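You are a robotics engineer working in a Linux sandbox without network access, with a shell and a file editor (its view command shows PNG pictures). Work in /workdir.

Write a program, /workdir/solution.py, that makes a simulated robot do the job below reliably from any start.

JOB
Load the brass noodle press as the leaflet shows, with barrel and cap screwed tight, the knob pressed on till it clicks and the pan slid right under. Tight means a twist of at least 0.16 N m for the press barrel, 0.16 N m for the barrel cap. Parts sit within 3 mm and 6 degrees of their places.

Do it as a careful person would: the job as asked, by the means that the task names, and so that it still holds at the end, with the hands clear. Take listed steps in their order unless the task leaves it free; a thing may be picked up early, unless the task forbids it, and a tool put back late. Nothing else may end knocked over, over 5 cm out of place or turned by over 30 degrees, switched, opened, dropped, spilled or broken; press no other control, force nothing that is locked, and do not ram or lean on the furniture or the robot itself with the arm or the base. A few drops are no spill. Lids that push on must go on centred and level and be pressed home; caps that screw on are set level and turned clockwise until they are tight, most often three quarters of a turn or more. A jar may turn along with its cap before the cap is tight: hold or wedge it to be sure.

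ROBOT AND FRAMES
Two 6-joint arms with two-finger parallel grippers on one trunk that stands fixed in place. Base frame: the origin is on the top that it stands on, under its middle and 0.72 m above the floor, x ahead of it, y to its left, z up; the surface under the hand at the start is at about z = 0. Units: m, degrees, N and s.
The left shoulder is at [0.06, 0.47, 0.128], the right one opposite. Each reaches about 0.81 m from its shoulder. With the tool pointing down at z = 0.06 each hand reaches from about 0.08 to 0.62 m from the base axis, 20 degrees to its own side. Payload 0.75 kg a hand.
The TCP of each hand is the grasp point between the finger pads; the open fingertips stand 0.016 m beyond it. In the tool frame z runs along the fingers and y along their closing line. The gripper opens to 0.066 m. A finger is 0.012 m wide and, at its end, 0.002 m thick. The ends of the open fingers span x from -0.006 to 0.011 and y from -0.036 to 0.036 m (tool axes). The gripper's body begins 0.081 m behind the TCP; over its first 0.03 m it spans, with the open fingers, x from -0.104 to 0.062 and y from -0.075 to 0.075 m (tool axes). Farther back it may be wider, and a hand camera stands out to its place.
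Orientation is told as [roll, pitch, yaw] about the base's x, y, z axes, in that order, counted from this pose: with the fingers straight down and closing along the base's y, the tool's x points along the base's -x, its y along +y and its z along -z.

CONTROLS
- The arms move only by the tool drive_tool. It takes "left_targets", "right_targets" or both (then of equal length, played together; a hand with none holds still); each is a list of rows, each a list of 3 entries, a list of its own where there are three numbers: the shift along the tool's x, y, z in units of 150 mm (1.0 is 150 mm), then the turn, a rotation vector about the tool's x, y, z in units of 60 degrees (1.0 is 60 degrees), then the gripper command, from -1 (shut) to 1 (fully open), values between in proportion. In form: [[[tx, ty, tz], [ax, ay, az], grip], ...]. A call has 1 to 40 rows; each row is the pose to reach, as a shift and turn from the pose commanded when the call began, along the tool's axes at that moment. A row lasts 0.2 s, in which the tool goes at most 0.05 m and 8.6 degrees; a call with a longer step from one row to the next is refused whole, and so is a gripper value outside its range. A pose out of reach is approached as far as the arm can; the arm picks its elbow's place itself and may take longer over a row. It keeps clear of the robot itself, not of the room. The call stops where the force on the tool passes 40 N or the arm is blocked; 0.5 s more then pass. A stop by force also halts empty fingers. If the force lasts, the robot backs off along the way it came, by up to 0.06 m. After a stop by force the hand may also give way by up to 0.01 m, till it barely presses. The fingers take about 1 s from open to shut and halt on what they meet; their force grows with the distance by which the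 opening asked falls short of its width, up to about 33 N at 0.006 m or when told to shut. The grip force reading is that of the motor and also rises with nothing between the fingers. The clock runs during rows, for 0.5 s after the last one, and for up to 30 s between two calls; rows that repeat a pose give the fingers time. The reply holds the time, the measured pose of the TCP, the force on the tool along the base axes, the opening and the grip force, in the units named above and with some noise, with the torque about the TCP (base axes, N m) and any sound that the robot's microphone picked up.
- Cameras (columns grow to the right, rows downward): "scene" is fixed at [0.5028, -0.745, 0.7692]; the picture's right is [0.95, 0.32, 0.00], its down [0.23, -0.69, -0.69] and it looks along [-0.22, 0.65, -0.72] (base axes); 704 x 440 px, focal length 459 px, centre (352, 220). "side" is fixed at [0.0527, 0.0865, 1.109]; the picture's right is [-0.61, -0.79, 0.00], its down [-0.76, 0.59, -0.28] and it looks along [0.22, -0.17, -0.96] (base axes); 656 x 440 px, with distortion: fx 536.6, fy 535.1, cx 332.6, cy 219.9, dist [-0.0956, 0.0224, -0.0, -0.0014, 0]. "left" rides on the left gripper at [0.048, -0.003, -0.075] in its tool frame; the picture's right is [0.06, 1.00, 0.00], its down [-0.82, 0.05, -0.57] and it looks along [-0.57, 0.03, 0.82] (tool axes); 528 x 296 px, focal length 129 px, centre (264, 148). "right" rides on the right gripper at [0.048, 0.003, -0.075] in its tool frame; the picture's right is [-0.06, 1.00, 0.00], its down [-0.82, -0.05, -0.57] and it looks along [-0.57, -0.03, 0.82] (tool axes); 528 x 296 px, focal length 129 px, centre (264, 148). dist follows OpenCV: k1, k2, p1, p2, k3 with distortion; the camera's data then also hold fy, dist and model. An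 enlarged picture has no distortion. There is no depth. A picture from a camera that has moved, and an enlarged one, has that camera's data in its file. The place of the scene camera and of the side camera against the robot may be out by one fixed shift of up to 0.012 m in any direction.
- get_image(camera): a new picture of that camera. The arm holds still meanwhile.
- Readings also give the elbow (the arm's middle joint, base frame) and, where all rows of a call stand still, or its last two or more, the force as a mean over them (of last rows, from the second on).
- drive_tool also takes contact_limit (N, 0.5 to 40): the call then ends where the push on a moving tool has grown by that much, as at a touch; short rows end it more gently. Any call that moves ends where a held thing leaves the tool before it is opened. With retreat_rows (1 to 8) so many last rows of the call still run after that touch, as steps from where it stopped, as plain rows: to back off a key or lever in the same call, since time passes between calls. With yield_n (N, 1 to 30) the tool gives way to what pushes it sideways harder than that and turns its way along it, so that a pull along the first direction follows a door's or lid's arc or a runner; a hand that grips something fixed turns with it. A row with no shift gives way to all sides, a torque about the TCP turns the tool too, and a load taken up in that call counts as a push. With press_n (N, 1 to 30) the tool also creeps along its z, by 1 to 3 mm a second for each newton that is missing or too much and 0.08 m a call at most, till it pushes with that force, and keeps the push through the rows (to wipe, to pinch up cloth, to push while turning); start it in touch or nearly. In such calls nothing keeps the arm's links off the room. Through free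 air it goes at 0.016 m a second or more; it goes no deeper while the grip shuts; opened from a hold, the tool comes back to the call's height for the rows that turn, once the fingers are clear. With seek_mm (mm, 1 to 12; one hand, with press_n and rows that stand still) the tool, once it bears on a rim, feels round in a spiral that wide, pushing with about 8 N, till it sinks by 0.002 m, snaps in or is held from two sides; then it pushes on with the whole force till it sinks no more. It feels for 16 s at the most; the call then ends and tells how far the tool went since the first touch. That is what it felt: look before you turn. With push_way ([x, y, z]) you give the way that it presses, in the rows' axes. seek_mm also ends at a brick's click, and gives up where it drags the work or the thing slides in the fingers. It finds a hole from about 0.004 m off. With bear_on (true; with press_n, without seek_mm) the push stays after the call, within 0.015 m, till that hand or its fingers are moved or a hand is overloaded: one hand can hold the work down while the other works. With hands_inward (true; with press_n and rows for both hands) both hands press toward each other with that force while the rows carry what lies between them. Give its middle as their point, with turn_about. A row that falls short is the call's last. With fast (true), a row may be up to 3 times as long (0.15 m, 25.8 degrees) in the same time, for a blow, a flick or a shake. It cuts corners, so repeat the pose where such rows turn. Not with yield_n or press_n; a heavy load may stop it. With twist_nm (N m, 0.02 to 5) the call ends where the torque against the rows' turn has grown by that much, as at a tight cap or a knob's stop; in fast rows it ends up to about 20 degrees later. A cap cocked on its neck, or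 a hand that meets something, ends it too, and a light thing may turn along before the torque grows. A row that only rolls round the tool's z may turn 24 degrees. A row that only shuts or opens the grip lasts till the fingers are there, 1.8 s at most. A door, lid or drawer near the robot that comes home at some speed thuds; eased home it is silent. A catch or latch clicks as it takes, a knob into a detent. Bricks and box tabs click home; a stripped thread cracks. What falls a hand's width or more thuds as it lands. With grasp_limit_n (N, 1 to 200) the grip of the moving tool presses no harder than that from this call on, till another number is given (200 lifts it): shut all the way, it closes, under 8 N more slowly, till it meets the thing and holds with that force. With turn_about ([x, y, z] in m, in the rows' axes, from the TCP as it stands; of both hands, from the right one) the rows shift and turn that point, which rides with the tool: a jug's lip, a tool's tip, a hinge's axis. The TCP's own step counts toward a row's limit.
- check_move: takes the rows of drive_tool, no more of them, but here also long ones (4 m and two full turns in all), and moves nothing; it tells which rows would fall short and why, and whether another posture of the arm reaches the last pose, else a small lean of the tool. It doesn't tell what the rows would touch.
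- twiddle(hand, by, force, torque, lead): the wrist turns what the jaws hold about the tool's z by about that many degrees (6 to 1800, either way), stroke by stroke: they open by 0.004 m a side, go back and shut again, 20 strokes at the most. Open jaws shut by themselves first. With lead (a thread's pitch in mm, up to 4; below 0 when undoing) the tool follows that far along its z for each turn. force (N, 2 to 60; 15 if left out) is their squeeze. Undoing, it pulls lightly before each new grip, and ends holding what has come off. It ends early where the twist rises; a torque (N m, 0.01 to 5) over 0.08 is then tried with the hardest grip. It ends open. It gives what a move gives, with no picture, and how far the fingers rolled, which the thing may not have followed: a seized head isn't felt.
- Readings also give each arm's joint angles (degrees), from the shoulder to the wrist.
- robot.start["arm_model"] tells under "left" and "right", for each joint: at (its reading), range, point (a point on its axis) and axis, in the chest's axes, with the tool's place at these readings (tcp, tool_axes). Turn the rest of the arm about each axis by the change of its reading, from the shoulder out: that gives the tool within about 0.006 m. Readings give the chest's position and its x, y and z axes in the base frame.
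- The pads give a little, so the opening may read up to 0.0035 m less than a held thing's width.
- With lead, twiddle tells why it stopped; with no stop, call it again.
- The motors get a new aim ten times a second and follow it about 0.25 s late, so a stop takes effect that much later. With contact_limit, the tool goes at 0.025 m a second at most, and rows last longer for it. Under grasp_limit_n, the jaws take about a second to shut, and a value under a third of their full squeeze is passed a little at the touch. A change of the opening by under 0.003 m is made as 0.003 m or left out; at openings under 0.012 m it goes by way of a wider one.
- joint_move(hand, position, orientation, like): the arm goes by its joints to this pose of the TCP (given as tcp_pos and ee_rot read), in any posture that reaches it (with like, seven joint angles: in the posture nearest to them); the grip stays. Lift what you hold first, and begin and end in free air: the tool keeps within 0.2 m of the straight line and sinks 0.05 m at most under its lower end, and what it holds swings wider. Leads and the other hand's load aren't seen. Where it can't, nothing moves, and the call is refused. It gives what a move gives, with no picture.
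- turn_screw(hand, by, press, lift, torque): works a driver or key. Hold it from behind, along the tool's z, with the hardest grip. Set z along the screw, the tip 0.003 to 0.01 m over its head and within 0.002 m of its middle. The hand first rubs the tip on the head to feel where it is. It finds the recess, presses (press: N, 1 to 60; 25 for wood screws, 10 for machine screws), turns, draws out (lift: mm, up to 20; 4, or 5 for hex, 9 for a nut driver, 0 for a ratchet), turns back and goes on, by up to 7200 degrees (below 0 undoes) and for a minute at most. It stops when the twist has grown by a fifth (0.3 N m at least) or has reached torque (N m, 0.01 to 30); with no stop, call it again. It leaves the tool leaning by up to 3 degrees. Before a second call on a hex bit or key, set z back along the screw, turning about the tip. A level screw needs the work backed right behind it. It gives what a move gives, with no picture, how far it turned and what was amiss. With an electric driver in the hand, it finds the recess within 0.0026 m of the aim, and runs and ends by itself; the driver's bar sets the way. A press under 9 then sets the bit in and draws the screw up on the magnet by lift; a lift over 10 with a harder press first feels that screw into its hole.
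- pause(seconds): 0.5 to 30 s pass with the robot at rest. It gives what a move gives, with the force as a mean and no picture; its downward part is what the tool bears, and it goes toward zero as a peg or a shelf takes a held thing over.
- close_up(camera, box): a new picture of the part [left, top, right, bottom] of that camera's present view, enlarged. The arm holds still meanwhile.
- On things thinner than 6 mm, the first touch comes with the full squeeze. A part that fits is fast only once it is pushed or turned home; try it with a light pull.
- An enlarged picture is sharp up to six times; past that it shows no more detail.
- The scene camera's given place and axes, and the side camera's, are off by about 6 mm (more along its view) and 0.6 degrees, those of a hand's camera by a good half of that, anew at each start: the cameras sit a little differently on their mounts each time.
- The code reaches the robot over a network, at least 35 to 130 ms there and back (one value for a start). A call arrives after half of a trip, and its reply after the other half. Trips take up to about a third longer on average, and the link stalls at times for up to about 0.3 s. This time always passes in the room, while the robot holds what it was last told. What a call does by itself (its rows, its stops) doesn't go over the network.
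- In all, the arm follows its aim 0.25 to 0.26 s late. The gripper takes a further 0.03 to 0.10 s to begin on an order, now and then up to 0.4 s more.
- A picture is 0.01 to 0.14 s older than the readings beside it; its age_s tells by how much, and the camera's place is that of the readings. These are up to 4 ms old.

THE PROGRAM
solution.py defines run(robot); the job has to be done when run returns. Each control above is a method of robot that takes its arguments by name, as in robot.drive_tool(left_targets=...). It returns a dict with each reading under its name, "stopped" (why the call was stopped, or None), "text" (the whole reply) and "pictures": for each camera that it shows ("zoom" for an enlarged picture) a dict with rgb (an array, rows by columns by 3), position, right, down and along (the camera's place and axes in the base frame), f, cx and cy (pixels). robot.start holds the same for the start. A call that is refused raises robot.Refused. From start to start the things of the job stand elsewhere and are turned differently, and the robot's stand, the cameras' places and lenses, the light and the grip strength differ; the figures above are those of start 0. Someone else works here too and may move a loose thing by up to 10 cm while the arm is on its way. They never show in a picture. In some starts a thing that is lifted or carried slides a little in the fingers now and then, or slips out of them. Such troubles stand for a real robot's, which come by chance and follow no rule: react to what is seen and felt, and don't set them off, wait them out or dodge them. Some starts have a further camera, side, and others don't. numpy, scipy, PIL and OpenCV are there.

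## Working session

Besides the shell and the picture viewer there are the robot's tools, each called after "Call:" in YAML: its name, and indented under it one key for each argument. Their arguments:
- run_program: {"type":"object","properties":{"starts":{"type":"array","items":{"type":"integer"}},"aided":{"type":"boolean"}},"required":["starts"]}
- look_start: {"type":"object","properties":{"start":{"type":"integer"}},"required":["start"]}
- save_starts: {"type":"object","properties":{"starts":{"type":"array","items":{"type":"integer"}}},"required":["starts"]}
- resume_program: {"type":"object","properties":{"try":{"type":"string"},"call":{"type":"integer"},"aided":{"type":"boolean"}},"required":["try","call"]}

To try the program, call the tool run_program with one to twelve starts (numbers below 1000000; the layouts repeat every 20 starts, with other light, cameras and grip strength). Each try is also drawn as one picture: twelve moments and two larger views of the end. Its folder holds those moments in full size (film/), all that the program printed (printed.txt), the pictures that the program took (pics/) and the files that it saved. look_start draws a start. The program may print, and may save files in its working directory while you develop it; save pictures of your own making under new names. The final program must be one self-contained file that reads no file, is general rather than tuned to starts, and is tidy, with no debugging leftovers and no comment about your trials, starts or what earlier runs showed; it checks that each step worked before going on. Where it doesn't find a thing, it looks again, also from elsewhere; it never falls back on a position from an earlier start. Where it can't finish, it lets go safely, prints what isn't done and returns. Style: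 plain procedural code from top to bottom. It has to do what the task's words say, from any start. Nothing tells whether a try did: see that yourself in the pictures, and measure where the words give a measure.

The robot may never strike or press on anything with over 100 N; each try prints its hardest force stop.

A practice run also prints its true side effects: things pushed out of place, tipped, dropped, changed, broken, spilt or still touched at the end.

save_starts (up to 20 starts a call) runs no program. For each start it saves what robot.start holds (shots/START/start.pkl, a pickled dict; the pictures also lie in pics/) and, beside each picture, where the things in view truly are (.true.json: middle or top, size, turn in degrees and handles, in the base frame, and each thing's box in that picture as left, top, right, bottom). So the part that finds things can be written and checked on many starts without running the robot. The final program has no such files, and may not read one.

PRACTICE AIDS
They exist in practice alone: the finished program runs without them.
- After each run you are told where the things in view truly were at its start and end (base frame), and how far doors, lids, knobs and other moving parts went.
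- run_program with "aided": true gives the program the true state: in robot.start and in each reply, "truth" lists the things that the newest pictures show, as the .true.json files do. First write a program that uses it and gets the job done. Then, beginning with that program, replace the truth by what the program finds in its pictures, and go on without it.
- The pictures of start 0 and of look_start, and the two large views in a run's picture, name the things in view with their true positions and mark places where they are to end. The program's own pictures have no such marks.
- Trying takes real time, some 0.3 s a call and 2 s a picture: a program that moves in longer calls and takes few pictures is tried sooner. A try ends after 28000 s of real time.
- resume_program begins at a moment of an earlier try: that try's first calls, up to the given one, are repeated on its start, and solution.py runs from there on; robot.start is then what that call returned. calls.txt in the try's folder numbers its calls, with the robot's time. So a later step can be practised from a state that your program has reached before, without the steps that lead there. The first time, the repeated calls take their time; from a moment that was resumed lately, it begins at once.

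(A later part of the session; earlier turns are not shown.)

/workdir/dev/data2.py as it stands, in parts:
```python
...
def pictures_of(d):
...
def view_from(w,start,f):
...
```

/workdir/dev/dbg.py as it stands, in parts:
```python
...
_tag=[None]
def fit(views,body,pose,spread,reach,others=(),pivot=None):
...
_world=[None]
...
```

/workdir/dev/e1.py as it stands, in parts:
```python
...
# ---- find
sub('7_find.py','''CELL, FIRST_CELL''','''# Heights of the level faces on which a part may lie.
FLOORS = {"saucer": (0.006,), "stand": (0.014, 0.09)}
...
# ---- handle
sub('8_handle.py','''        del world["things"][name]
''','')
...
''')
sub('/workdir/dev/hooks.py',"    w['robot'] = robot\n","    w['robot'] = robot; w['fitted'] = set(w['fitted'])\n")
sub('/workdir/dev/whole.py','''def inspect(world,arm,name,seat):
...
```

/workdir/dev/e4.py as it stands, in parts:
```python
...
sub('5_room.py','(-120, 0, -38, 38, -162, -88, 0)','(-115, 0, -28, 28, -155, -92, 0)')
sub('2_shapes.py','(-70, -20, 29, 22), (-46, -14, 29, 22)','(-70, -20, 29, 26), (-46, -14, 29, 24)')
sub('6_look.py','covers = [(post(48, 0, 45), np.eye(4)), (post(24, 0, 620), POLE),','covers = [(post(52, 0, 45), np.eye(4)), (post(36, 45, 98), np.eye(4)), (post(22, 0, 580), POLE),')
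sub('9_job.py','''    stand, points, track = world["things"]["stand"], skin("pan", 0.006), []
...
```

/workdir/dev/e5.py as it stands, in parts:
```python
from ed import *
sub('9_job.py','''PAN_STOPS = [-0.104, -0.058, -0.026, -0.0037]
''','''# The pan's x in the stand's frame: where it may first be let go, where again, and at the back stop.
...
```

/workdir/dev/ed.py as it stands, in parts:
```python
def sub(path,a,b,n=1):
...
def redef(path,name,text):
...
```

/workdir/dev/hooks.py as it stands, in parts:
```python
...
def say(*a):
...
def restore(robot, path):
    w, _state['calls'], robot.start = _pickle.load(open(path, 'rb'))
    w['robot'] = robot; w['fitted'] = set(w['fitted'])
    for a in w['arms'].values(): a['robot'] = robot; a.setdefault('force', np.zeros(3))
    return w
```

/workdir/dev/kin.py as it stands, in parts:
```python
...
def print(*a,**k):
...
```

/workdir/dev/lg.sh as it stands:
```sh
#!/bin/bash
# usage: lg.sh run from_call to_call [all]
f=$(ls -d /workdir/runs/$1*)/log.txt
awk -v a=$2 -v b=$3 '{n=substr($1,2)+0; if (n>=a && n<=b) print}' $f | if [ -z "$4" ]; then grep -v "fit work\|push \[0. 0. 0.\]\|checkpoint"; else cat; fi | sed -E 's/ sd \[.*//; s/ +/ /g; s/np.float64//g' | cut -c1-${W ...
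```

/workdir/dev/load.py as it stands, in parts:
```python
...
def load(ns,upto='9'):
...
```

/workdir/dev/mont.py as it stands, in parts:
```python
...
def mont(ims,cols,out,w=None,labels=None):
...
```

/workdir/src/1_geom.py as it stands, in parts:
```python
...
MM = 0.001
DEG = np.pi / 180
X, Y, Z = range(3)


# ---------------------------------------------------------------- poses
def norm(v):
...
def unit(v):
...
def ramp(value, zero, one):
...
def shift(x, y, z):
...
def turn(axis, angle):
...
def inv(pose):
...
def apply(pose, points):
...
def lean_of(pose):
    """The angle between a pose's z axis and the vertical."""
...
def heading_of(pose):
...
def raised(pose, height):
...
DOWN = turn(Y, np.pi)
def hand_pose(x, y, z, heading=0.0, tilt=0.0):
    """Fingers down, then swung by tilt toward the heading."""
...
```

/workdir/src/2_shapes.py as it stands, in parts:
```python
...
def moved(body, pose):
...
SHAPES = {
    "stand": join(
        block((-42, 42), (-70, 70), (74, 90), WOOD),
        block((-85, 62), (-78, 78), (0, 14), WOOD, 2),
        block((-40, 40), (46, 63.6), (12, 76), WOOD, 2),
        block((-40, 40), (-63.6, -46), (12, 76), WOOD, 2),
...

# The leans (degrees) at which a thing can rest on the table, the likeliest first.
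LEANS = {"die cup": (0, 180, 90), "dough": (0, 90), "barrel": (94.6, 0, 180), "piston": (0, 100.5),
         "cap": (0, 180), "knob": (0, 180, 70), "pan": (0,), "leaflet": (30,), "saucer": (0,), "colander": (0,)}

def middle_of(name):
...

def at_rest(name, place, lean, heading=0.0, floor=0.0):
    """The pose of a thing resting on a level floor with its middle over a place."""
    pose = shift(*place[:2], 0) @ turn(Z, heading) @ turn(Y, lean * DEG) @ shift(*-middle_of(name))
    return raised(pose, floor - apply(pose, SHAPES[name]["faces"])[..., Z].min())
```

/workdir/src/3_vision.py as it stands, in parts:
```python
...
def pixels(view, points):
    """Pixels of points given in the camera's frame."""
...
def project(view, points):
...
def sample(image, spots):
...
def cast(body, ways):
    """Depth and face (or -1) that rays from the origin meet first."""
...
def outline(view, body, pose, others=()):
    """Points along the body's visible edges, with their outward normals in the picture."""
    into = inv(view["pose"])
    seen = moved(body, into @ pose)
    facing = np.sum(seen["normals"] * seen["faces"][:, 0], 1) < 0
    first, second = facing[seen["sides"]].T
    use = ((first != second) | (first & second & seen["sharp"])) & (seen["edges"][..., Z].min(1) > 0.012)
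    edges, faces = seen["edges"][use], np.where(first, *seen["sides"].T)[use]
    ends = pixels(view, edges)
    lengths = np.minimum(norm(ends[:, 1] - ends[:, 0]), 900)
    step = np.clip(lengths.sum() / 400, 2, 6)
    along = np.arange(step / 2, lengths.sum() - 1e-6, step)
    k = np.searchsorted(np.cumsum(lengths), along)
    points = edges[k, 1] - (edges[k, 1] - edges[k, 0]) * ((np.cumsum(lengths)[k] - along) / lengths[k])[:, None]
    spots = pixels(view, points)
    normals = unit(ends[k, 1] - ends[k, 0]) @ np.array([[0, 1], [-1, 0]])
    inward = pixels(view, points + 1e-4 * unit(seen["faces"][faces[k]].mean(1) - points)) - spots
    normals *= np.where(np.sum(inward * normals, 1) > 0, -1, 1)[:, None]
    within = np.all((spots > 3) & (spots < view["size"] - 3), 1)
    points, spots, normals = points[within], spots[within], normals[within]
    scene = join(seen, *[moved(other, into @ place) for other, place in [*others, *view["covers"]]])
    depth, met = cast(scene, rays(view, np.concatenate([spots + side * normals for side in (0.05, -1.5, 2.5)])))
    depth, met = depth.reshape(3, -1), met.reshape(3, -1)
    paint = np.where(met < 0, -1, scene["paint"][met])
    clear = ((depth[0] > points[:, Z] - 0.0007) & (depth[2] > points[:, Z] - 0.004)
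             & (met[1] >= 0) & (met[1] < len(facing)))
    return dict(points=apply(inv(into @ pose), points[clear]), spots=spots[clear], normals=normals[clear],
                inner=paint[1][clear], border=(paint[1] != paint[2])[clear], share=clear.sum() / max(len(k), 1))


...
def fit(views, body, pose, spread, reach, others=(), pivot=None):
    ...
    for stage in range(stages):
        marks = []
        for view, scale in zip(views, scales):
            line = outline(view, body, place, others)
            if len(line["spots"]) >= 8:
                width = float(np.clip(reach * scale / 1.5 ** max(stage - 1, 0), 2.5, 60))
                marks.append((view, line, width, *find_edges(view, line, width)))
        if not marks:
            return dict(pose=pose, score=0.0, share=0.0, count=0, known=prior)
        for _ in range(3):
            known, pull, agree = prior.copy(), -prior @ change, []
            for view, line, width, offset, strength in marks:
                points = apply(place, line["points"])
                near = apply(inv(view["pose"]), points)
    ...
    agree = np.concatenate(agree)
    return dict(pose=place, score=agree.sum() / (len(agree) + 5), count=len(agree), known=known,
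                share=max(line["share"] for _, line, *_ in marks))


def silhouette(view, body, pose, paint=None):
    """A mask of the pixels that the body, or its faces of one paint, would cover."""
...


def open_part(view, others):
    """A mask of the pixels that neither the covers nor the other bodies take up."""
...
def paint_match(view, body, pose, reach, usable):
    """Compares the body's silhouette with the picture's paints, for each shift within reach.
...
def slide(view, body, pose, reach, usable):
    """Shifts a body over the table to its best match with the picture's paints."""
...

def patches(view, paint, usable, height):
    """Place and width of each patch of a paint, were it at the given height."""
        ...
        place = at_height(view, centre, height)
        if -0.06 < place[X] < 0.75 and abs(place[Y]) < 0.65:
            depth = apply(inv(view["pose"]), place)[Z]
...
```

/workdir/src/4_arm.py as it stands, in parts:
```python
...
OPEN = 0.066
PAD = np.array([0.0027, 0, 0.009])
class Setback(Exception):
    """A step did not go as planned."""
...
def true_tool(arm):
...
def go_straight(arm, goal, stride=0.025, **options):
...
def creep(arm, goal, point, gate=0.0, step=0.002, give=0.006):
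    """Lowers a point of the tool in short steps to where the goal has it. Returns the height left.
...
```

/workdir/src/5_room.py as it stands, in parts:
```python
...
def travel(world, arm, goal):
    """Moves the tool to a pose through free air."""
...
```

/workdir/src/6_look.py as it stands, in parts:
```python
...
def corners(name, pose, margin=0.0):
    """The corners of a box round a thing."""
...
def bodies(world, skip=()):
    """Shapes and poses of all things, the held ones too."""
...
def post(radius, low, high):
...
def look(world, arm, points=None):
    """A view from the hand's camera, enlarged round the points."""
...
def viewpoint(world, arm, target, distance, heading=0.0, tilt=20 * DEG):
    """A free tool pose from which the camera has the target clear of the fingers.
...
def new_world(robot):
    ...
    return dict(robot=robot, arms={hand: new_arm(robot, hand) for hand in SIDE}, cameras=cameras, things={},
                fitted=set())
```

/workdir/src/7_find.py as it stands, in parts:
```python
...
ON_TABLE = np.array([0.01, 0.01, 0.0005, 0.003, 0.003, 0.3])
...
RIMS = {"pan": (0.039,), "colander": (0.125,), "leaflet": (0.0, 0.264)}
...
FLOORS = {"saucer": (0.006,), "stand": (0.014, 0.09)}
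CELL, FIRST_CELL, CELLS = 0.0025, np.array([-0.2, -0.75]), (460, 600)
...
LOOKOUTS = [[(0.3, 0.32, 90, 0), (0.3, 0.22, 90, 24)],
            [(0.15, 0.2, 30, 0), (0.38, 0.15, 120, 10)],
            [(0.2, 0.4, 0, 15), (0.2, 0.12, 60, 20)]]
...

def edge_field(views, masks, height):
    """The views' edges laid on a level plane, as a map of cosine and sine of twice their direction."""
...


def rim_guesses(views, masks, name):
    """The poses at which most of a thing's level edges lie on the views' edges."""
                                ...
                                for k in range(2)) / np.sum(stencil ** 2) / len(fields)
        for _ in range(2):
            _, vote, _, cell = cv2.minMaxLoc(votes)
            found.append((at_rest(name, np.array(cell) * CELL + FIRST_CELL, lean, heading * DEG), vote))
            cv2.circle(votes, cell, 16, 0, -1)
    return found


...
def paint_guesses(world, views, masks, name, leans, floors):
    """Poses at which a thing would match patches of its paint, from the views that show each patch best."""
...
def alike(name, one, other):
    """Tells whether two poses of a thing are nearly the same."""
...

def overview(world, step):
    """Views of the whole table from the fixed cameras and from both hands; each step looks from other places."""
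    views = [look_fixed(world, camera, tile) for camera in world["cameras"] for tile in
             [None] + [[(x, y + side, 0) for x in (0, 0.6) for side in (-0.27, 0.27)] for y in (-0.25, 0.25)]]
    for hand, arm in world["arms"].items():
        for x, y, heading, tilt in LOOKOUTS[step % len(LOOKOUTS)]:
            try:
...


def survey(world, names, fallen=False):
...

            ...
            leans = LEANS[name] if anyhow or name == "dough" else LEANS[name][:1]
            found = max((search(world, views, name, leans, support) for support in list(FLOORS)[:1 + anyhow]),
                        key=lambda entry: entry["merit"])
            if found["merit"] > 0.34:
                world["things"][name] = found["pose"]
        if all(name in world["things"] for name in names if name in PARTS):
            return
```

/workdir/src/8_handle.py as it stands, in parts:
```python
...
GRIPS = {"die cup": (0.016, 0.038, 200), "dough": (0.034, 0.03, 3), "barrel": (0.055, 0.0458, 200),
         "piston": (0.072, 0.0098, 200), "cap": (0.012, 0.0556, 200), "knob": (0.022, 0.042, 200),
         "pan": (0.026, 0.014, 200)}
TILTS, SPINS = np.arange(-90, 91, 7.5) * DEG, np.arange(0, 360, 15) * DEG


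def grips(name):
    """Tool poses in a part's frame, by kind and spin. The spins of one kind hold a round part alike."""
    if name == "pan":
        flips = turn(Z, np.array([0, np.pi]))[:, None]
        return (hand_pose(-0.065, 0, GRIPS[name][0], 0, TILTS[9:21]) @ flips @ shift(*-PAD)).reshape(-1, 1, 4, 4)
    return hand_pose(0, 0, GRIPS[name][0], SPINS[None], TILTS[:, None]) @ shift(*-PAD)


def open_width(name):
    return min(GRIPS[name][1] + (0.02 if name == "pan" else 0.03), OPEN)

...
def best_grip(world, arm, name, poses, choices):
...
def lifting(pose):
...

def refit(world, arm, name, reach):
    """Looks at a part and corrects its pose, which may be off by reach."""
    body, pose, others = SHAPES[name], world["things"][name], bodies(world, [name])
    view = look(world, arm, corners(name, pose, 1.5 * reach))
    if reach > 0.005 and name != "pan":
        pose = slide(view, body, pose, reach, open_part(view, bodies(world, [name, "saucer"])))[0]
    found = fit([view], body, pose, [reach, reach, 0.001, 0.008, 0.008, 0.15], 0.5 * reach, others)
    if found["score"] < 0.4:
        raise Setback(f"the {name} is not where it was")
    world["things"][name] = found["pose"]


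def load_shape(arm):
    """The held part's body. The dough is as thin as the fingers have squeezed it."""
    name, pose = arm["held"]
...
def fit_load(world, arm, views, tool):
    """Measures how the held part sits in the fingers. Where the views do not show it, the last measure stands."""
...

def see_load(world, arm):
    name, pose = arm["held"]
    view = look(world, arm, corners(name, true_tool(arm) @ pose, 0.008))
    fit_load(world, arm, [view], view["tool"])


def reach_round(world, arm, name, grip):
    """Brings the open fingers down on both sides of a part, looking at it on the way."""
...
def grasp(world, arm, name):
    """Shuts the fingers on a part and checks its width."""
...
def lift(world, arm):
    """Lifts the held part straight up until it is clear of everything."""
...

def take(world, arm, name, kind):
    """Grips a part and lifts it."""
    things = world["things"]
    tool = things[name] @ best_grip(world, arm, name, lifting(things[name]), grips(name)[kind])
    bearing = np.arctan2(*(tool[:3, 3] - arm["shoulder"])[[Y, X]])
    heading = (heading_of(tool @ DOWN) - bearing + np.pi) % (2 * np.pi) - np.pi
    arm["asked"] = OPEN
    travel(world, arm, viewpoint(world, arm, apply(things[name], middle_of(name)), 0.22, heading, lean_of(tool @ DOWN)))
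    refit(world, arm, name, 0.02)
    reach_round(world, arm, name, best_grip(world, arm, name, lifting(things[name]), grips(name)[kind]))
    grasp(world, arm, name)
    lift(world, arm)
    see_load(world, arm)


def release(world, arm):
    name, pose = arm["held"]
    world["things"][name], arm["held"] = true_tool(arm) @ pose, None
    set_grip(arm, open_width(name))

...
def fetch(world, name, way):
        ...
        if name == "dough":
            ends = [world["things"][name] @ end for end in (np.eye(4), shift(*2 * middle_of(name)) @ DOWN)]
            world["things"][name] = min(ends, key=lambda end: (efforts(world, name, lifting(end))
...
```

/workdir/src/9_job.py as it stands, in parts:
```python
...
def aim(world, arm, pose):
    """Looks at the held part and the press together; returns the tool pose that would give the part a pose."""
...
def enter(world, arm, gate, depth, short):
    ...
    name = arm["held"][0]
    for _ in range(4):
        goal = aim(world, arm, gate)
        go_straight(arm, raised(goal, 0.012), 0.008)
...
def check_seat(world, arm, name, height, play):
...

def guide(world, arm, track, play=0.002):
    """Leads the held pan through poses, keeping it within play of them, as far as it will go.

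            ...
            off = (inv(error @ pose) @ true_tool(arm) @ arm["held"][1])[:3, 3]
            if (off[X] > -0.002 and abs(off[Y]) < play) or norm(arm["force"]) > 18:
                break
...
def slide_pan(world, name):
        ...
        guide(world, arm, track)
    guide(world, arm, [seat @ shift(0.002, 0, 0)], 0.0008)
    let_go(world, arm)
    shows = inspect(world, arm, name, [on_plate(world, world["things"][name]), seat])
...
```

```bash
cd /workdir && W=200 dev/lg.sh 046_start64 665 840 | grep -v creep | head -60; echo; W=200 dev/lg.sh 046_start67 689 881 | grep -v creep | head -80
```

```text
[665 633s] DONE knob truth ([0.38, -0.05, 0.23], 0, -175.0)
[665 633s] ===== pan cpu 69
[665 633s] PLAN pan right 15 22.5 None 0.3s
[667 638s] fit pan 0.79 n153 moved [ 0.36 0.66 -0.87] [-0.15 -0.04 -0.22]
[669 639s] fit pan 0.82 n126 moved [ 0.02 -1.6 -0.13] [-0.46 0.25 0.04]
[674 642s] fit pan 0.84 n115 moved [ 0.02 -0.06 0.14] [-0.27 0.44 -0.15]
[680 646s] fit pan 0.83 n119 moved [ 0.69 -0.86 0.6 ] [-0.13 -0.13 -0.09]
[685 651s] GRASP pan right opening 13.3 est [-126.36 -318.18 19.62] truth ([0.251, -0.367, 0.02], 0, -144.0) tilt 1
[751 700s] fit pan 0.51 n127 moved [ 0.24 -0.01 -1.31] [-0. -0.12 0.08]
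[757 703s] fit pan 0.53 n133 moved [ 0.11 0.35 -0.14] [ 0.05 -0.15 0.16]
[763 707s] fit pan 0.51 n137 moved [-0.03 -0.11 0.57] [ 0.07 -0.15 0.02]
[768 712s] GRASP pan right opening 13.3 est [-53.42 -0.48 33.32] truth ([0.328, -0.049, 0.034], 0, -89.0) tilt 16
[791 726s] fit pan 0.74 n60 moved [ 0.3 -0.17 -0.12] [ 0. -0.01 0.19]
[791 726s] fit pan 0.72 n59 moved [-0.83 2.17 -0.12] [-0. -0.02 0.44]
[791 726s] INSPECT pan True [-4.61 2.55 13.88] 0.0 truth ([0.352, -0.048, 0.034], 0, -89.0)
[791 726s] PRINT Setback: the pan does not seem to be right under the press.
[800 743s] fit pan 0.64 n137 moved [ 0.57 -0.64 0.04] [-0.04 0.01 -0.28]
[800 743s] INSPECT pan True [-4.04 1.92 14.04] 0.0 truth ([0.352, -0.048, 0.034], 0, -89.0)
[802 751s] fit pan 0.78 n87 moved [-0.74 -0.06 -0.22] [ 0.02 -0.26 0.18]
[807 754s] fit pan 0.72 n103 moved [ 0.05 -0.15 0.27] [-0.07 -0.19 0.24]
[813 758s] fit pan 0.80 n110 moved [ 0.05 -0.24 0.24] [-0.1 0.04 -0.22]
[818 762s] GRASP pan right opening 13.3 est [-28.81 1.27 34.17] truth ([0.351, -0.048, 0.034], 0, -89.0) tilt 14
[836 772s] fit pan 0.77 n54 moved [ 0.54 0.55 -0.05] [-0.01 0.02 0.08]
[836 772s] fit pan 0.77 n54 moved [-1.04 0.71 -0.04] [-0.01 0.02 -0.38]
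[836 772s] INSPECT pan True [-4.75 0.66 13.95] 0.0 truth ([0.351, -0.05, 0.034], 0, -91.0)
[836 772s] DONE pan truth ([0.351, -0.05, 0.034], 0, -91.0)
[837 779s] PRINT The press is loaded.
[837 779s] END cpu 85

[689 675s] DONE knob truth ([0.33, -0.05, 0.23], 0, -97.0)
[689 675s] ===== pan cpu 71
[689 675s] PLAN pan right 15 22.5 None 0.3s
[691 682s] fit pan 0.78 n154 moved [-1.65 -3.33 -1.4 ] [ 0.6 -0.37 0.02]
[693 683s] fit pan 0.41 n132 moved [0.82 1.21 0.39] [ 0.1 -0.11 -1.33]
[699 687s] fit pan 0.59 n121 moved [-0.12 0.72 0.88] [0.24 0.17 0.49]
[706 692s] fit pan 0.60 n116 moved [-0.13 -0.3 -0.02] [ 0.1 0.03 -0.35]
[710 696s] GRASP pan right opening 13.5 est [ 113.97 -384.18 19.16] truth ([0.446, -0.433, 0.02], 0, -23.0) tilt 1
[752 739s] fit pan 0.75 n124 moved [0.19 0.37 0.25] [-0.17 0.26 0.57]
[758 744s] fit pan 0.62 n134 moved [ 0.1 0. -0.45] [-0.24 0.28 -0. ]
[764 748s] fit pan 0.62 n149 moved [-0.07 0.13 -0.19] [0.09 0.12 0.11]
[769 752s] GRASP pan right opening 13.5 est [-53.62 1.04 32.94] truth ([0.277, -0.049, 0.034], 0, -90.0) tilt 15
[791 767s] fit pan 0.59 n121 moved [ 1.07 -1.32 0.26] [-0.01 0.02 -0.39]
[791 767s] fit pan 0.58 n122 moved [-0.36 1.43 0.05] [-0.03 0.01 0.12]
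[791 767s] INSPECT pan True [-4.22 2.18 14.26] 0.0 truth ([0.302, -0.048, 0.034], 0, -90.0)
[791 767s] PRINT Setback: the pan does not seem to be right under the press.
[800 785s] fit pan 0.63 n280 moved [ 0.91 0.32 -0.25] [-0.05 0.13 0.39]
[800 785s] INSPECT pan True [-3.31 2.5 13.75] 0.1 truth ([0.302, -0.048, 0.034], 0, -90.0)
[802 793s] fit pan 0.48 n84 moved [-0.58 0.25 0.05] [-0.17 0.06 -0.54]
[807 796s] fit pan 0.50 n97 moved [-0.22 -0.34 -0.32] [-0.26 0.18 -0.15]
[813 800s] fit pan 0.64 n115 moved [-0.39 0.25 -0.05] [-0.32 0.28 0.04]
[818 805s] GRASP pan right opening 13.5 est [-28.29 2.83 33.69] truth ([0.302, -0.047, 0.034], 0, -90.0) tilt 15
[838 818s] fit pan 0.59 n123 moved [ 1.07 -0.54 0.22] [-0.01 0.03 0.14]
[838 818s] fit pan 0.59 n121 moved [ 0.52 -1.51 0.2 ] [ 0. 0. -0.07]
[838 818s] INSPECT pan True [-4.75 -2.14 14.22] 0.0 truth ([0.301, -0.052, 0.034], 0, -91.0)
[838 818s] PRINT Setback: the pan does not seem to be right under the press.
[847 837s] fit pan 0.68 n277 moved [ 1.59 -0.09 -0.43] [ 0.01 0.15 -0.16]
[847 837s] INSPECT pan True [-3.16 -2.24 13.57] 0.2 truth ([0.301, -0.052, 0.034], 0, -91.0)
[849 845s] fit pan 0.51 n83 moved [-0.44 0.79 0.11] [-0.14 -0.14 0.14]
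[855 849s] fit pan 0.48 n96 moved [-0.63 0.1 0.11] [-0.25 -0.05 0.13]
[861 853s] fit pan 0.54 n111 moved [-0.3 0.02 0.06] [-0.43 0.07 0.19]
[866 858s] GRASP pan right opening 13.5 est [-28.52 -0.98 33.85] truth ([0.301, -0.052, 0.034], 0, -90.0) tilt 14
[880 866s] fit pan 0.57 n115 moved [-0.42 -1.47 0.21] [-0. 0.02 -0.53]
[880 866s] fit pan 0.57 n118 moved [-1.27 -0.93 0.21] [ 0. 0.01 -0.61]
[880 866s] INSPECT pan True [-5.06 -1.11 14.21] 0.0 truth ([0.301, -0.051, 0.034], 0, -91.0)
[880 866s] DONE pan truth ([0.301, -0.051, 0.034], 0, -91.0)
[881 874s] PRINT The press is loaded.
[881 874s] END cpu 96
```

```bash
cd /workdir/dev && cat > t9.py <<'E'
from data2 import *
d='/workdir/runs/046_start61'
w,n,start=pickle.load(open(d+'/ck_die_cup.pkl','rb'))
ims=[]
for f in ('173','174','175'):
    v=view_from(w,start,d+'/pics/%s_zoom.png'%f); v['covers']=[]
    P=raised(w['things']['stand'],0.107)@DOWN
    r=fit([v],SHAPES['die cup'],P,[0.005]*3+[0.01]*3,0.005,[(SHAPES['stand'],w['things']['stand'])])
    print(v['tag'],r['score'],r['pose'][:3,3]-P[:3,3])
    g=np.stack(np.meshgrid(*[np.arange(-200,200)*1e-4+5e-5]*2,[0.0]),-1).reshape(-1,3)
    im=sample(v['rgb'],project(v,apply(r['pose'],g)).reshape(400,400,2))
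    ims.append(np.clip(im[...,::-1]*1.4,0,255).astype(np.uint8))
    grey=im.mean(2); m=np.uint8(grey<0.65*np.median(grey[80:320,80:320]))
    _,_,st,c=cv2.connectedComponentsWithStats(m)
    c=[((x-199.5)/10,(y-199.5)/10,np.sqrt(s[4]/np.pi)/10) for s,(x,y) in zip(st[1:],c[1:]) if 500<s[4]<2500]
    c=np.array(c); c[:,:2]-=c[:,:2].mean(0)
    print(len(c),sorted((round(float(np.hypot(x,y)),1),round(float(np.degrees(np.arctan2(y,x)))),round(float(r),1)) for x,y,r in c))
mont(ims,3,'/workdir/dev/a.png')
E
python3 t9.py
```

```text
left 0.8324958069249166 [-0. -0.  0.]
17 [(0.0, -68, 1.9), (6.5, -172, 1.9), (6.5, -112, 1.9), (6.5, -52, 1.8), (6.5, 8, 1.8), (6.5, 68, 1.8), (6.5, 128, 1.9), (12.4, -76, 1.8), (12.5, -148, 2.0), (12.5, -112, 1.9), (12.5, -40, 1.7), (12.5, -4, 1.7), (12.5, 32, 1.7), (12.5, 68, 1.8), (12.5, 104, 1.9), (12.5, 140, 2.0), (12.5, 176, 2.0)]
scene 0.8540936730981724 [-0. -0.  0.]
17 [(1.0, 90, 1.8), (5.6, -116, 1.8), (5.8, -46, 1.9), (6.4, 179, 1.8), (6.7, 16, 1.9), (7.4, 70, 1.8), (7.5, 122, 1.7), (11.5, -75, 1.9), (11.6, -153, 1.6), (11.6, -114, 1.9), (11.8, -37, 1.9), (12.5, 0, 1.9), (13.0, 35, 1.9), (13.3, 68, 1.8), (13.4, 102, 1.8), (13.5, 135, 1.5), (20.1, -130, 2.4)]
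side 0.519746823003772 [-0. -0.  0.]
15 [(0.0, 6, 1.8), (6.4, -173, 1.9), (6.4, -53, 1.7), (6.4, 8, 1.8), (6.4, 127, 1.9), (6.5, -113, 1.8), (6.5, 67, 1.8), (12.1, -149, 1.5), (12.2, 31, 1.6), (12.3, -41, 1.6), (12.3, 140, 1.8), (12.4, -113, 1.8), (12.4, -77, 1.8), (12.4, 68, 1.8), (12.4, 103, 1.9)]
```

View /workdir/dev/a.png

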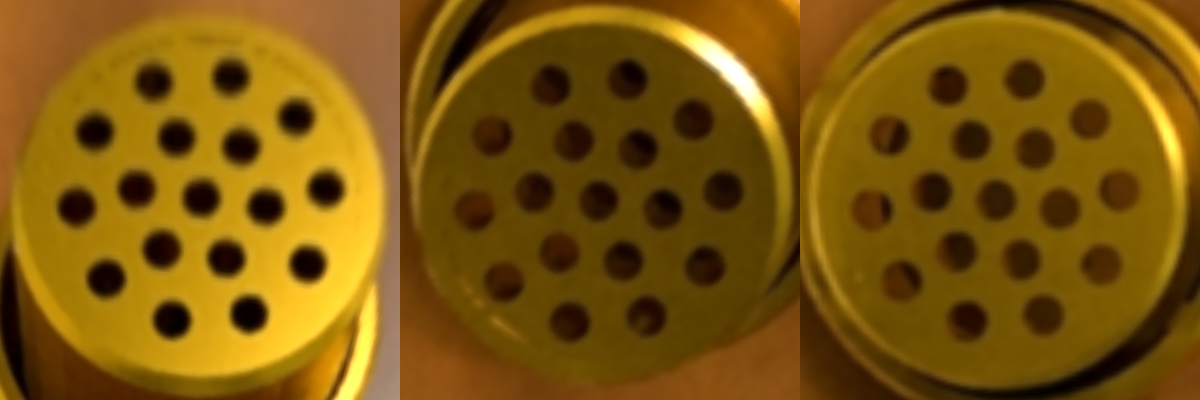

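```bash
cd /workdir && cp -r src src_bak2 && cd dev && python3 - <<'E'
from ed import *
# ---- rod cue
redef('7_find.py','edge_field','''
def table_cells(height):
    """A fine grid of points on a level plane."""
    cells = np.stack(np.meshgrid(*map(np.arange, CELLS)), -1) * CELL + FIRST_CELL
    return np.dstack([cells, np.full(cells.shape[:2], height)])


def in_sight(view, mask, points):
    """Pixels of a grid of points, and 1 for each point that lies in the open part of the view."""
    near = apply(inv(view["pose"]), points)
    spots = pixels(view, near)
    return spots, np.uint8(np.all((spots > 0) & (spots < view["size"]), -1) & (near[..., Z] > 0.03)) * sample(mask, spots)


def peaks(votes, count):
    """Place and vote of the best cells that lie apart from each other."""
    found = []
    for _ in range(count):
        _, vote, _, cell = cv2.minMaxLoc(votes)
        found.append((np.array(cell) * CELL + FIRST_CELL, vote))
        cv2.circle(votes, cell, 16, 0, -1)
    return found


def edge_field(views, masks, height):
    """The views' edges laid on a level plane, as a map of cosine and sine of twice their direction."""
    total, count = 0, 1.0
    for view, mask in zip(views, masks):
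        spots, seen = in_sight(view, mask, table_cells(height))
        seen = cv2.erode(seen, np.ones((3, 3), np.uint8))
        dy, dx = np.gradient(sample(cv2.GaussianBlur(np.log(view["rgb"][..., 2] + 20), (0, 0), 1), spots))
        weight = seen / (dx * dx + dy * dy + 0.06 ** 2)
        total, count = total + np.dstack([dx * dx - dy * dy, 2 * dx * dy]) * weight[..., None], count + seen
    return cv2.GaussianBlur(np.float32(total / count[..., None]), (0, 0), 1.2)
''')
sub('7_find.py','''        for _ in range(2):
            _, vote, _, cell = cv2.minMaxLoc(votes)
            found.append((at_rest(name, np.array(cell) * CELL + FIRST_CELL, lean, heading * DEG), vote))
            cv2.circle(votes, cell, 16, 0, -1)
    return found
''','''        found += [(at_rest(name, place, lean, heading * DEG), vote) for place, vote in peaks(votes, 2)]
    return found


def rod_guesses(views, masks):
    """Poses at which the upright piston's rod lies on a thin streak in the views, as it does even in shadow."""
    total, count = 0.0, 5.0
    for cells in map(table_cells, (0.02, 0.035, 0.05, 0.065, 0.08)):
        for view, mask in zip(views, masks):
            across = 0.008 * unit(np.cross(cells - view["pose"][:3, 3], [0, 0, 1]))
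            (first, one), (last, other) = [in_sight(view, mask, cells + side * across) for side in (-1, 1)]
            light = np.log(view["rgb"][..., 2] + 20)
            left, *inner, right = [sample(light, first + share * (last - first)) for share in (0, 0.32, 0.5, 0.68, 1)]
            streak = np.maximum(np.minimum(left, right) - np.min(inner, 0), np.max(inner, 0) - np.maximum(left, right))
            total, count = total + one * other * ramp(streak, 0.04, 0.25), count + one * other
    return [(shift(*place, 0), vote) for place, vote in peaks(total / count * within_reach(cells), 5)]
''')
sub('3_vision.py','''def patches(view''','''def within_reach(places):
    return (places[..., X] > -0.06) & (places[..., X] < 0.75) & (abs(places[..., Y]) < 0.65)


def patches(view''')
sub('3_vision.py','''        if -0.06 < place[X] < 0.75 and abs(place[Y]) < 0.65:''','''        if within_reach(place):''')
redef('7_find.py','search','''
def best_of(name, guesses, count):
    """The best guesses that differ from each other."""
    chosen = []
    for pose, match in sorted(guesses, key=lambda guess: -guess[1]):
        if len(chosen) < count and match > 0.05 and not any(alike(name, pose, other) for other, _ in chosen):
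            chosen.append((pose, match))
    return chosen


def search(world, views, name, leans, support="saucer"):
    """The merit (1 at best) and the pose of the fit that the views bear out best for a thing.

    With the saucer as the support it looks on the table too.
    """
    body, others, on_table = SHAPES[name], bodies(world, [name, "saucer"]), support == "saucer"
    hiding = bodies(world, [name] if name == "piston" and on_table else [name, support])
    if support == "stand":
        hiding.append((post(24, 90, 97), world["things"]["stand"]))
    masks = [open_part(view, hiding) for view in views]
    if name in RIMS:
        guesses = rim_guesses(views, masks, name)
    else:
        guesses = paint_guesses(world, views, masks, name, leans, FLOORS[support] + (0.0,) * on_table)
    guesses = best_of(name, guesses, 3 + 3 * len(leans))
    if name == "piston" and on_table:
        guesses += rod_guesses(views, masks)
    results = [(0.0, None)]
    for pose, match in guesses:
        showing = [k for k, view in enumerate(views) if paint_match(view, body, pose, 0, masks[k])[2] > 0.25]
        if showing:
            reach = 0.03 if name == "leaflet" else 0.008
            found = fit([views[k] for k in showing], body, pose, ON_TABLE, reach, others)
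            if name not in RIMS:
                matches = [paint_match(views[k], body, found["pose"], 0.003, masks[k]) for k in showing]
                match = sum(table.max() for table, _, _ in matches) / (sum(share for _, _, share in matches) + 0.2)
            unusual = abs(lean_of(pose) / DEG - leans[0]) > 10
            results.append((0.5 * (max(match, 0) + found["score"]) - 0.04 * unusual, found["pose"]))
    return max(results, key=lambda result: result[0])
''')
sub('7_find.py','''def overview(world, step):
    """Views of the whole table from the fixed cameras and from both hands; each step looks from other places."""
''','''def overview(world):
    """Views of the whole table from the fixed cameras and from both hands, each time from other places."""
    lookouts = LOOKOUTS[world["overviews"] % len(LOOKOUTS)]
    world["overviews"] += 1
''')
sub('7_find.py','in LOOKOUTS[step % len(LOOKOUTS)]:','in lookouts:')
sub('7_find.py','overview(world, step)','overview(world)')
sub('7_find.py','''            found = max((search(world, views, name, leans, support) for support in list(FLOORS)[:1 + anyhow]),
                        key=lambda entry: entry["merit"])
            if found["merit"] > 0.34:
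                world["things"][name] = found["pose"]
''','''            merit, pose = max((search(world, views, name, leans, support) for support in list(FLOORS)[:1 + anyhow]),
                              key=lambda result: result[0])
            if merit > 0.34:
                world["things"][name] = pose
''')
sub('6_look.py','fitted=set())','fitted=set(), overviews=0)')
# ---- unused results
sub('3_vision.py','''border=(paint[1] != paint[2])[clear], share=clear.sum() / max(len(k), 1))''','''border=(paint[1] != paint[2])[clear])''')
sub('3_vision.py','score=0.0, share=0.0, count=0','score=0.0, count=0')
sub('3_vision.py','''known=known,
                share=max(line["share"] for _, line, *_ in marks))''','known=known)')
# ---- ends
sub('2_shapes.py','''# The leans (degrees)''','''# The holes in a cup's closed end: their radius, the heights of the end's two faces, and (radius, count) of each circle.
HOLES = {"die cup": (2, (0, 2), [(0, 1), (6.5, 6), (12.5, 10)]), "cap": (5.6, (11.5, 16.4), [(0, 1)])}

# The leans (degrees)''')
sub('2_shapes.py','"cap": (0, 180),','"cap": (0, 180, 90),')
sub('2_shapes.py','''def at_rest(''','''def end_for_end(name, pose):
    """A part's pose with its two ends swapped."""
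    return pose @ shift(*2 * middle_of(name)) @ DOWN


def at_rest(''')
sub('3_vision.py','''def silhouette(view''','''def holes_seen(view, name, pose):
    """The share of the rims of a cup's holes that lie on edges of the view, at the best spin of the cup."""
    radius, faces, circles = HOLES[name]
    into = inv(view["pose"]) @ pose
    height = faces[int(inv(into)[Z, 3] > faces[0] * MM)]
    holes = np.concatenate([turn(Z, np.arange(count) * 2 * np.pi / count) @ shift(ring * MM, 0, height * MM)
                            for ring, count in circles])
    rims = (holes[:, None] @ turn(Z, SPINS) @ shift(radius * MM, 0, 0)).reshape(-1, 4, 4)
    rims = into @ turn(Z, np.arange(0, 180, 4) * DEG)[:, None] @ rims
    points = rims[..., :3, 3]
    depth = cast(moved(SHAPES[name], into), (points / points[..., 2:]).reshape(-1, 3))[0].reshape(points.shape[:2])
    light = np.log(view["rgb"] + 20)
    across, along = [norm(sample(light, pixels(view, points + step)) - sample(light, pixels(view, points - step)))
                     for step in (0.0006 * rims[..., :3, X], 0.0006 * rims[..., :3, Y])]
    return np.mean((depth > points[..., Z] - 0.001) * (across - along) / (across + along + 0.1), 1).max()


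def silhouette(view''')
sub('1_geom.py','''X, Y, Z = range(3)
''','''X, Y, Z = range(3)
SPINS = np.arange(0, 360, 15) * DEG
''')
sub('8_handle.py','TILTS, SPINS = np.arange(-90, 91, 7.5) * DEG, np.arange(0, 360, 15) * DEG','TILTS = np.arange(-142.5, 143, 7.5) * DEG')
redef('8_handle.py','grips','''
def grips(name):
    """Tool poses in a part's frame, by kind and spin. The spins of one kind hold a round part alike."""
    height = GRIPS[name][0]
    if name == "pan":
        tilts, flips = np.arange(-22.5, 61, 7.5) * DEG, turn(Z, np.array([0, np.pi]))[:, None]
        return (hand_pose(-0.065, 0, height, 0, tilts) @ flips @ shift(*-PAD)).reshape(-1, 1, 4, 4)
    heights = np.where((abs(TILTS) > 91 * DEG) & (name in HOLES), 2 * middle_of(name)[Z] - height, height)
    return hand_pose(0, 0, heights[:, None], SPINS[None], TILTS[:, None]) @ shift(*-PAD)
''')
sub('8_handle.py','''            ends = [world["things"][name] @ end for end in (np.eye(4), shift(*2 * middle_of(name)) @ DOWN)]''','''            ends = [world["things"][name], end_for_end(name, world["things"][name])]''')
redef('8_handle.py','refit','''
def refit(world, arm, name, reach):
    """Looks at a part and corrects its pose, which may be off by reach. Returns the view."""
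    body, guesses, others = SHAPES[name], [world["things"][name]], bodies(world, [name])
    view = look(world, arm, corners(name, guesses[0], 1.5 * reach))
    if reach > 0.005 and name != "pan":
        guesses.append(slide(view, body, guesses[0], reach, open_part(view, bodies(world, [name, "saucer"])))[0])
    spread = [reach, reach, 0.001, 0.008, 0.008, 0.15]
    found = max((fit([view], body, pose, spread, 0.5 * reach, others) for pose in guesses), key=lambda f: f["score"])
    if found["score"] < 0.4:
        raise Setback(f"the {name} is not where it was")
    world["things"][name] = found["pose"]
    return view
''')
# ---- pan
sub('9_job.py','''    guide(world, arm, [seat @ shift(0.002, 0, 0)], 0.0008)
''','''    go_straight(arm, raised(aim(world, arm, seat), 0.008), 0.008, free=False)
    creep(arm, raised(aim(world, arm, seat), -0.002), arm["held"][1][:3, 3], 0.002)
''')
sub('9_job.py','''def guide(world, arm, track, play=0.002):
    """Leads the held pan through poses, keeping it within play of them, as far as it will go.''','''def guide(world, arm, track):
    """Leads the held pan through poses as far as it will go.''')
sub('9_job.py','abs(off[Y]) < play)','abs(off[Y]) < 0.002)')
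E
cat > t9.py <<'E'
from data2 import *
class Rob: pass
def test(w,start,f,name,P,tag,flip=False):
    v=view_from(w,start,f)
    body=SHAPES[name]
    g=[P,slide(v,body,P,0.02,open_part(v,[]))[0]]
    r=max((fit([v],body,p,[0.01,0.01,0.002,0.02,0.02,0.15],0.006) for p in g),key=lambda r:r['score'])
    if r['score']<0.6: return
    Q=r['pose']; e=apply(inv(Q),v['pose'][:3,3])-middle_of(name); t0=time.time()
    a,b=holes_seen(v,name,Q),holes_seen(v,name,end_for_end(name,Q))
    print(tag,os.path.basename(f),name,v['tag'],'score %.2f angle %3.0f dist %.2f px/mm %.1f  right %.2f wrong %.2f  %.1fs'%(r['score'],np.degrees(np.arccos(e[2]/norm(e))),norm(e),v['f']/norm(e)/1000,a,b,time.time()-t0),'<<<<' if b>a else '')
d='/workdir/runs/046_start61'
w,n,start=pickle.load(open(d+'/ck_die_cup.pkl','rb'))
for f in ('173','174','175'): test(w,start,d+'/pics/%s_zoom.png'%f,'die cup',raised(w['things']['stand'],0.107)@DOWN,'61')
P=at_rest('die cup',(0.172,0.131),90,99*DEG)
for f in ('121','123','131','138'): test(w,start,d+'/pics/%s_zoom.png'%f,'die cup',P,'61 lying')
for d in sorted(glob.glob('/workdir/runs/046*')+glob.glob('/workdir/runs/037*')):
    PP=pictures_of(d)
    for name,ck,done in (('die cup','survey','die_cup'),('cap','piston',None)):
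        if not os.path.exists(d+'/ck_%s.pkl'%ck): continue
        w,n,start=pickle.load(open(d+'/ck_%s.pkl'%ck,'rb'))
        for k in [k for k in PP if k>n][:3]: test(w,start,PP[k],name,w['things'][name],d[-2:])
        if done and '61' not in d:
            w,n,start=pickle.load(open(d+'/ck_%s.pkl'%done,'rb'))
            for k in [k for k in PP if k<=n][-1-len(w['cameras']):]: test(w,start,PP[k],name,w['things'][name],d[-2:]+' in')
E
python3 t9.py
```

```text
61 173_zoom.png die cup left score 0.63 angle 131 dist 0.11 px/mm 2.4  right 0.73 wrong 0.10  0.0s 
61 174_zoom.png die cup scene score 0.61 angle 143 dist 1.00 px/mm 2.9  right 0.71 wrong 0.03  0.0s 
41 065_zoom.png die cup left score 0.78 angle  18 dist 0.22 px/mm 1.5  right 0.41 wrong 0.02  0.0s 
41 067_zoom.png die cup left score 0.86 angle  25 dist 0.13 px/mm 3.3  right 0.45 wrong 0.07  0.0s 
41 072_zoom.png die cup left score 0.78 angle  29 dist 0.12 px/mm 3.6  right 0.42 wrong 0.08  0.0s 
41 431_zoom.png cap right score 0.75 angle  19 dist 0.22 px/mm 1.6  right 0.77 wrong -0.01  0.0s 
41 433_zoom.png cap right score 0.86 angle  39 dist 0.15 px/mm 2.9  right 0.42 wrong -0.02  0.0s 
43 065_zoom.png die cup left score 0.79 angle  11 dist 0.22 px/mm 1.6  right 0.51 wrong 0.01  0.0s 
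43 067_zoom.png die cup left score 0.91 angle  18 dist 0.14 px/mm 3.5  right 0.49 wrong 0.06  0.0s 
43 076_zoom.png die cup left score 0.84 angle  21 dist 0.12 px/mm 3.9  right 0.43 wrong 0.08  0.0s 
43 in 121_zoom.png die cup side score 0.64 angle  21 dist 1.02 px/mm 2.8  right 0.01 wrong 0.03  0.0s <<<<
43 597_zoom.png cap right score 0.87 angle  18 dist 0.22 px/mm 1.4  right 0.76 wrong 0.14  0.0s 
43 599_zoom.png cap right score 0.78 angle  18 dist 0.14 px/mm 2.4  right 0.67 wrong 0.14  0.0s 
43 604_zoom.png cap right score 0.69 angle  21 dist 0.12 px/mm 2.6  right 0.63 wrong 0.04  0.0s 
49 065_zoom.png die cup right score 0.78 angle  10 dist 0.22 px/mm 1.9  right 0.33 wrong 0.04  0.0s 
49 067_zoom.png die cup right score 0.71 angle  21 dist 0.13 px/mm 3.9  right 0.32 wrong 0.06  0.0s 
49 072_zoom.png die cup right score 0.75 angle  26 dist 0.12 px/mm 4.2  right 0.31 wrong 0.04  0.0s 
49 463_zoom.png cap right score 0.95 angle  25 dist 0.22 px/mm 1.2  right 0.78 wrong 0.05  0.0s 
50 065_zoom.png die cup left score 0.84 angle  16 dist 0.22 px/mm 1.6  right 0.53 wrong 0.08  0.0s 
50 067_zoom.png die cup left score 0.89 angle  25 dist 0.13 px/mm 3.5  right 0.51 wrong 0.05  0.0s 
50 071_zoom.png die cup left score 0.86 angle  28 dist 0.12 px/mm 3.8  right 0.47 wrong 0.05  0.0s 
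50 424_zoom.png cap right score 0.95 angle  38 dist 0.22 px/mm 1.4  right 0.78 wrong -0.05  0.0s 
50 427_zoom.png cap right score 0.90 angle  41 dist 0.12 px/mm 2.4  right 0.83 wrong 0.11  0.0s 
50 433_zoom.png cap right score 0.88 angle  47 dist 0.11 px/mm 2.8  right 0.82 wrong 0.08  0.0s 
61 067_zoom.png die cup left score 0.82 angle  18 dist 0.22 px/mm 1.6  right 0.53 wrong 0.03  0.0s 
61 069_zoom.png die cup left score 0.90 angle  25 dist 0.13 px/mm 3.3  right 0.49 wrong 0.05  0.0s 
61 074_zoom.png die cup left score 0.90 angle  27 dist 0.12 px/mm 3.5  right 0.45 wrong 0.07  0.0s 
64 064_zoom.png die cup left score 0.81 angle  35 dist 0.22 px/mm 1.5  right 0.17 wrong 0.05  0.0s 
64 066_zoom.png die cup left score 0.78 angle  36 dist 0.12 px/mm 2.7  right 0.27 wrong 0.04  0.0s 
64 071_zoom.png die cup left score 0.77 angle  41 dist 0.11 px/mm 3.3  right 0.22 wrong 0.04  0.0s 
64 459_zoom.png cap right score 0.94 angle  30 dist 0.22 px/mm 1.2  right 0.43 wrong -0.12  0.0s 
64 461_zoom.png cap right score 0.92 angle  35 dist 0.12 px/mm 2.3  right 0.51 wrong -0.02  0.0s 
64 465_zoom.png cap right score 0.93 angle  38 dist 0.11 px/mm 2.5  right 0.52 wrong -0.06  0.0s 
65 065_zoom.png die cup left score 0.74 angle  17 dist 0.22 px/mm 1.6  right 0.21 wrong 0.03  0.0s 
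65 067_zoom.png die cup left score 0.75 angle  23 dist 0.13 px/mm 3.2  right 0.20 wrong 0.04  0.0s 
65 072_zoom.png die cup left score 0.75 angle  25 dist 0.12 px/mm 3.5  right 0.22 wrong 0.05  0.0s 
65 in 116_zoom.png die cup scene score 0.65 angle  41 dist 1.36 px/mm 2.7  right 0.25 wrong 0.08  0.0s 
65 462_zoom.png cap right score 0.94 angle  31 dist 0.22 px/mm 1.4  right 0.80 wrong -0.07  0.0s 
65 464_zoom.png cap right score 0.95 angle  36 dist 0.13 px/mm 2.6  right 0.80 wrong -0.02  0.0s 
65 469_zoom.png cap right score 0.95 angle  38 dist 0.11 px/mm 2.9  right 0.80 wrong 0.04  0.0s 
66 112_zoom.png die cup right score 0.63 angle  18 dist 0.23 px/mm 1.4  right 0.31 wrong 0.08  0.0s 
66 114_zoom.png die cup right score 0.76 angle  26 dist 0.14 px/mm 3.0  right 0.38 wrong 0.06  0.0s 
66 119_zoom.png die cup right score 0.77 angle  28 dist 0.12 px/mm 3.4  right 0.41 wrong 0.03  0.0s 
66 in 160_zoom.png die cup scene score 0.64 angle  44 dist 0.94 px/mm 2.9  right 0.09 wrong 0.07  0.0s 
67 064_zoom.png die cup right score 0.83 angle  11 dist 0.22 px/mm 1.4  right 0.39 wrong 0.02  0.0s 
67 066_zoom.png die cup right score 0.62 angle  20 dist 0.13 px/mm 3.1  right 0.40 wrong 0.08  0.0s 
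67 071_zoom.png die cup right score 0.68 angle  22 dist 0.12 px/mm 3.4  right 0.41 wrong 0.09  0.0s 
67 484_zoom.png cap right score 0.92 angle  23 dist 0.22 px/mm 1.2  right 0.71 wrong 0.02  0.0s 
67 486_zoom.png cap right score 0.92 angle  31 dist 0.12 px/mm 2.3  right 0.81 wrong -0.03  0.0s 
67 490_zoom.png cap right score 0.93 angle  34 dist 0.11 px/mm 2.6  right 0.80 wrong -0.02  0.0s 
68 065_zoom.png die cup left score 0.82 angle  23 dist 0.21 px/mm 1.6  right 0.34 wrong 0.15  0.0s 
68 068_zoom.png die cup left score 0.73 angle  29 dist 0.12 px/mm 3.2  right 0.41 wrong 0.06  0.0s 
68 073_zoom.png die cup left score 0.69 angle  32 dist 0.11 px/mm 3.6  right 0.39 wrong 0.04  0.0s 
68 439_zoom.png cap right score 0.79 angle  16 dist 0.22 px/mm 1.4  right 0.74 wrong 0.03  0.0s 
68 441_zoom.png cap right score 0.80 angle  26 dist 0.13 px/mm 2.6  right 0.60 wrong -0.03  0.0s 
68 445_zoom.png cap right score 0.82 angle  29 dist 0.12 px/mm 2.8  right 0.56 wrong -0.08  0.0s 
```

```bash
cd /workdir/dev && python3 - <<'E'
from ed import *
sub('3_vision.py','''def silhouette(view''','''def right_way_round(views, name, pose):
    """A part's pose, turned end for end if the views clearly show its holes at the other end."""
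    if name not in HOLES:
        return pose
    own, other = [max(holes_seen(view, name, end) for view in views) for end in (pose, end_for_end(name, pose))]
    return end_for_end(name, pose) if other > own + 0.13 else pose


def silhouette(view''')
sub('2_shapes.py','''LEANS = {"die cup": (0, 180, 90), "dough": (0, 90), "barrel": (94.6, 0, 180), "piston": (0, 100.5),
         "cap": (0, 180, 90), "knob": (0, 180, 70), "pan": (0,), "leaflet": (30,), "saucer": (0,), "colander": (0,)}''',
'''LEANS = {"die cup": (0, 90, 180), "dough": (0, 90), "barrel": (94.6, 0, 180), "piston": (0, 100.5),
         "cap": (0, 90, 180), "knob": (0, 90, 67, 180), "pan": (0,), "leaflet": (30,), "saucer": (0,), "colander": (0,)}''')
redef('8_handle.py','see_load','''
def see_load(world, arm):
    name, pose = arm["held"]
    view = look(world, arm, corners(name, true_tool(arm) @ pose, 0.008))
    fit_load(world, arm, [view], view["tool"])
    arm["held"] = name, inv(view["tool"]) @ right_way_round([view], name, view["tool"] @ arm["held"][1])
''')
redef('8_handle.py','take','''
def take(world, arm, name, kind):
    """Grips a part and lifts it. Tells whether it did so and the part lay the way round that it was thought to."""
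    things = world["things"]
    axis, tool = things[name][:3, Z], things[name] @ best_grip(world, arm, name, lifting(things[name]), grips(name)[kind])
    bearing = np.arctan2(*(tool[:3, 3] - arm["shoulder"])[[Y, X]])
    heading = (heading_of(tool @ DOWN) - bearing + np.pi) % (2 * np.pi) - np.pi
    arm["asked"] = OPEN
    travel(world, arm, viewpoint(world, arm, apply(things[name], middle_of(name)), 0.22, heading, lean_of(tool @ DOWN)))
    view = refit(world, arm, name, 0.02)
    things[name] = right_way_round([view], name, things[name])
    if things[name][:3, Z] @ axis < 0:
        return False
    reach_round(world, arm, name, best_grip(world, arm, name, lifting(things[name]), grips(name)[kind]))
    grasp(world, arm, name)
    lift(world, arm)
    see_load(world, arm)
    return (true_tool(arm) @ arm["held"][1])[:3, Z] @ axis > 0
''')
sub('8_handle.py','''        take(world, arm, name, kind)
        if rest is not None:
''','''        if take(world, arm, name, kind) and rest is not None:
''')
sub('8_handle.py','''    for _ in range(4):
        for arm in world["arms"].values():''','''    for _ in range(6):
        for arm in world["arms"].values():''')
sub('9_job.py','''        world["things"][name] = found["pose"]
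    return found["score"] > 0.35''','''        world["things"][name] = right_way_round(views, name, found["pose"])
    return found["score"] > 0.35''')
sub('/workdir/dev/hooks.py',"w['fitted'] = set(w['fitted'])","w['fitted'] = set(w['fitted']); w.setdefault('overviews', 1)")
s=open('/workdir/dev/dbg.py').read()
s+='''
_rwr=right_way_round
def right_way_round(views,name,pose):
    r=_rwr(views,name,pose)
    if name in HOLES: say('ENDS',name,'lean %.0f'%(lean_of(pose)/DEG),['%.2f'%max(holes_seen(v,name,e) for v in views) for e in (pose,end_for_end(name,pose))],'FLIP' if r is not pose else '')
    return r
'''
open('/workdir/dev/dbg.py','w').write(s)
E
grep -n "checkpoint" ../runs/046_start61/log.txt
cat > r.py <<'E'
_RESUME='/workdir/runs/046_start61/ck_die_cup.pkl'
STEPS=STEPS[:2]
_nw2=new_world
def new_world(robot):
    w=_nw2(robot); w['fitted']=set(); _world[0]=w; _tag[0]=1
    try: check_seat(w,w['arms']['left'],'die cup',0.09,0.004)
    except Setback as e: print(e)
    return w
E
cd .. && ./build.sh dev/dbg.py dev/whole.py dev/r.py
```

```text
1:[34 46s] checkpoint bearings
3:[54 64s] checkpoint survey
51:[153 178s] checkpoint die cup
```

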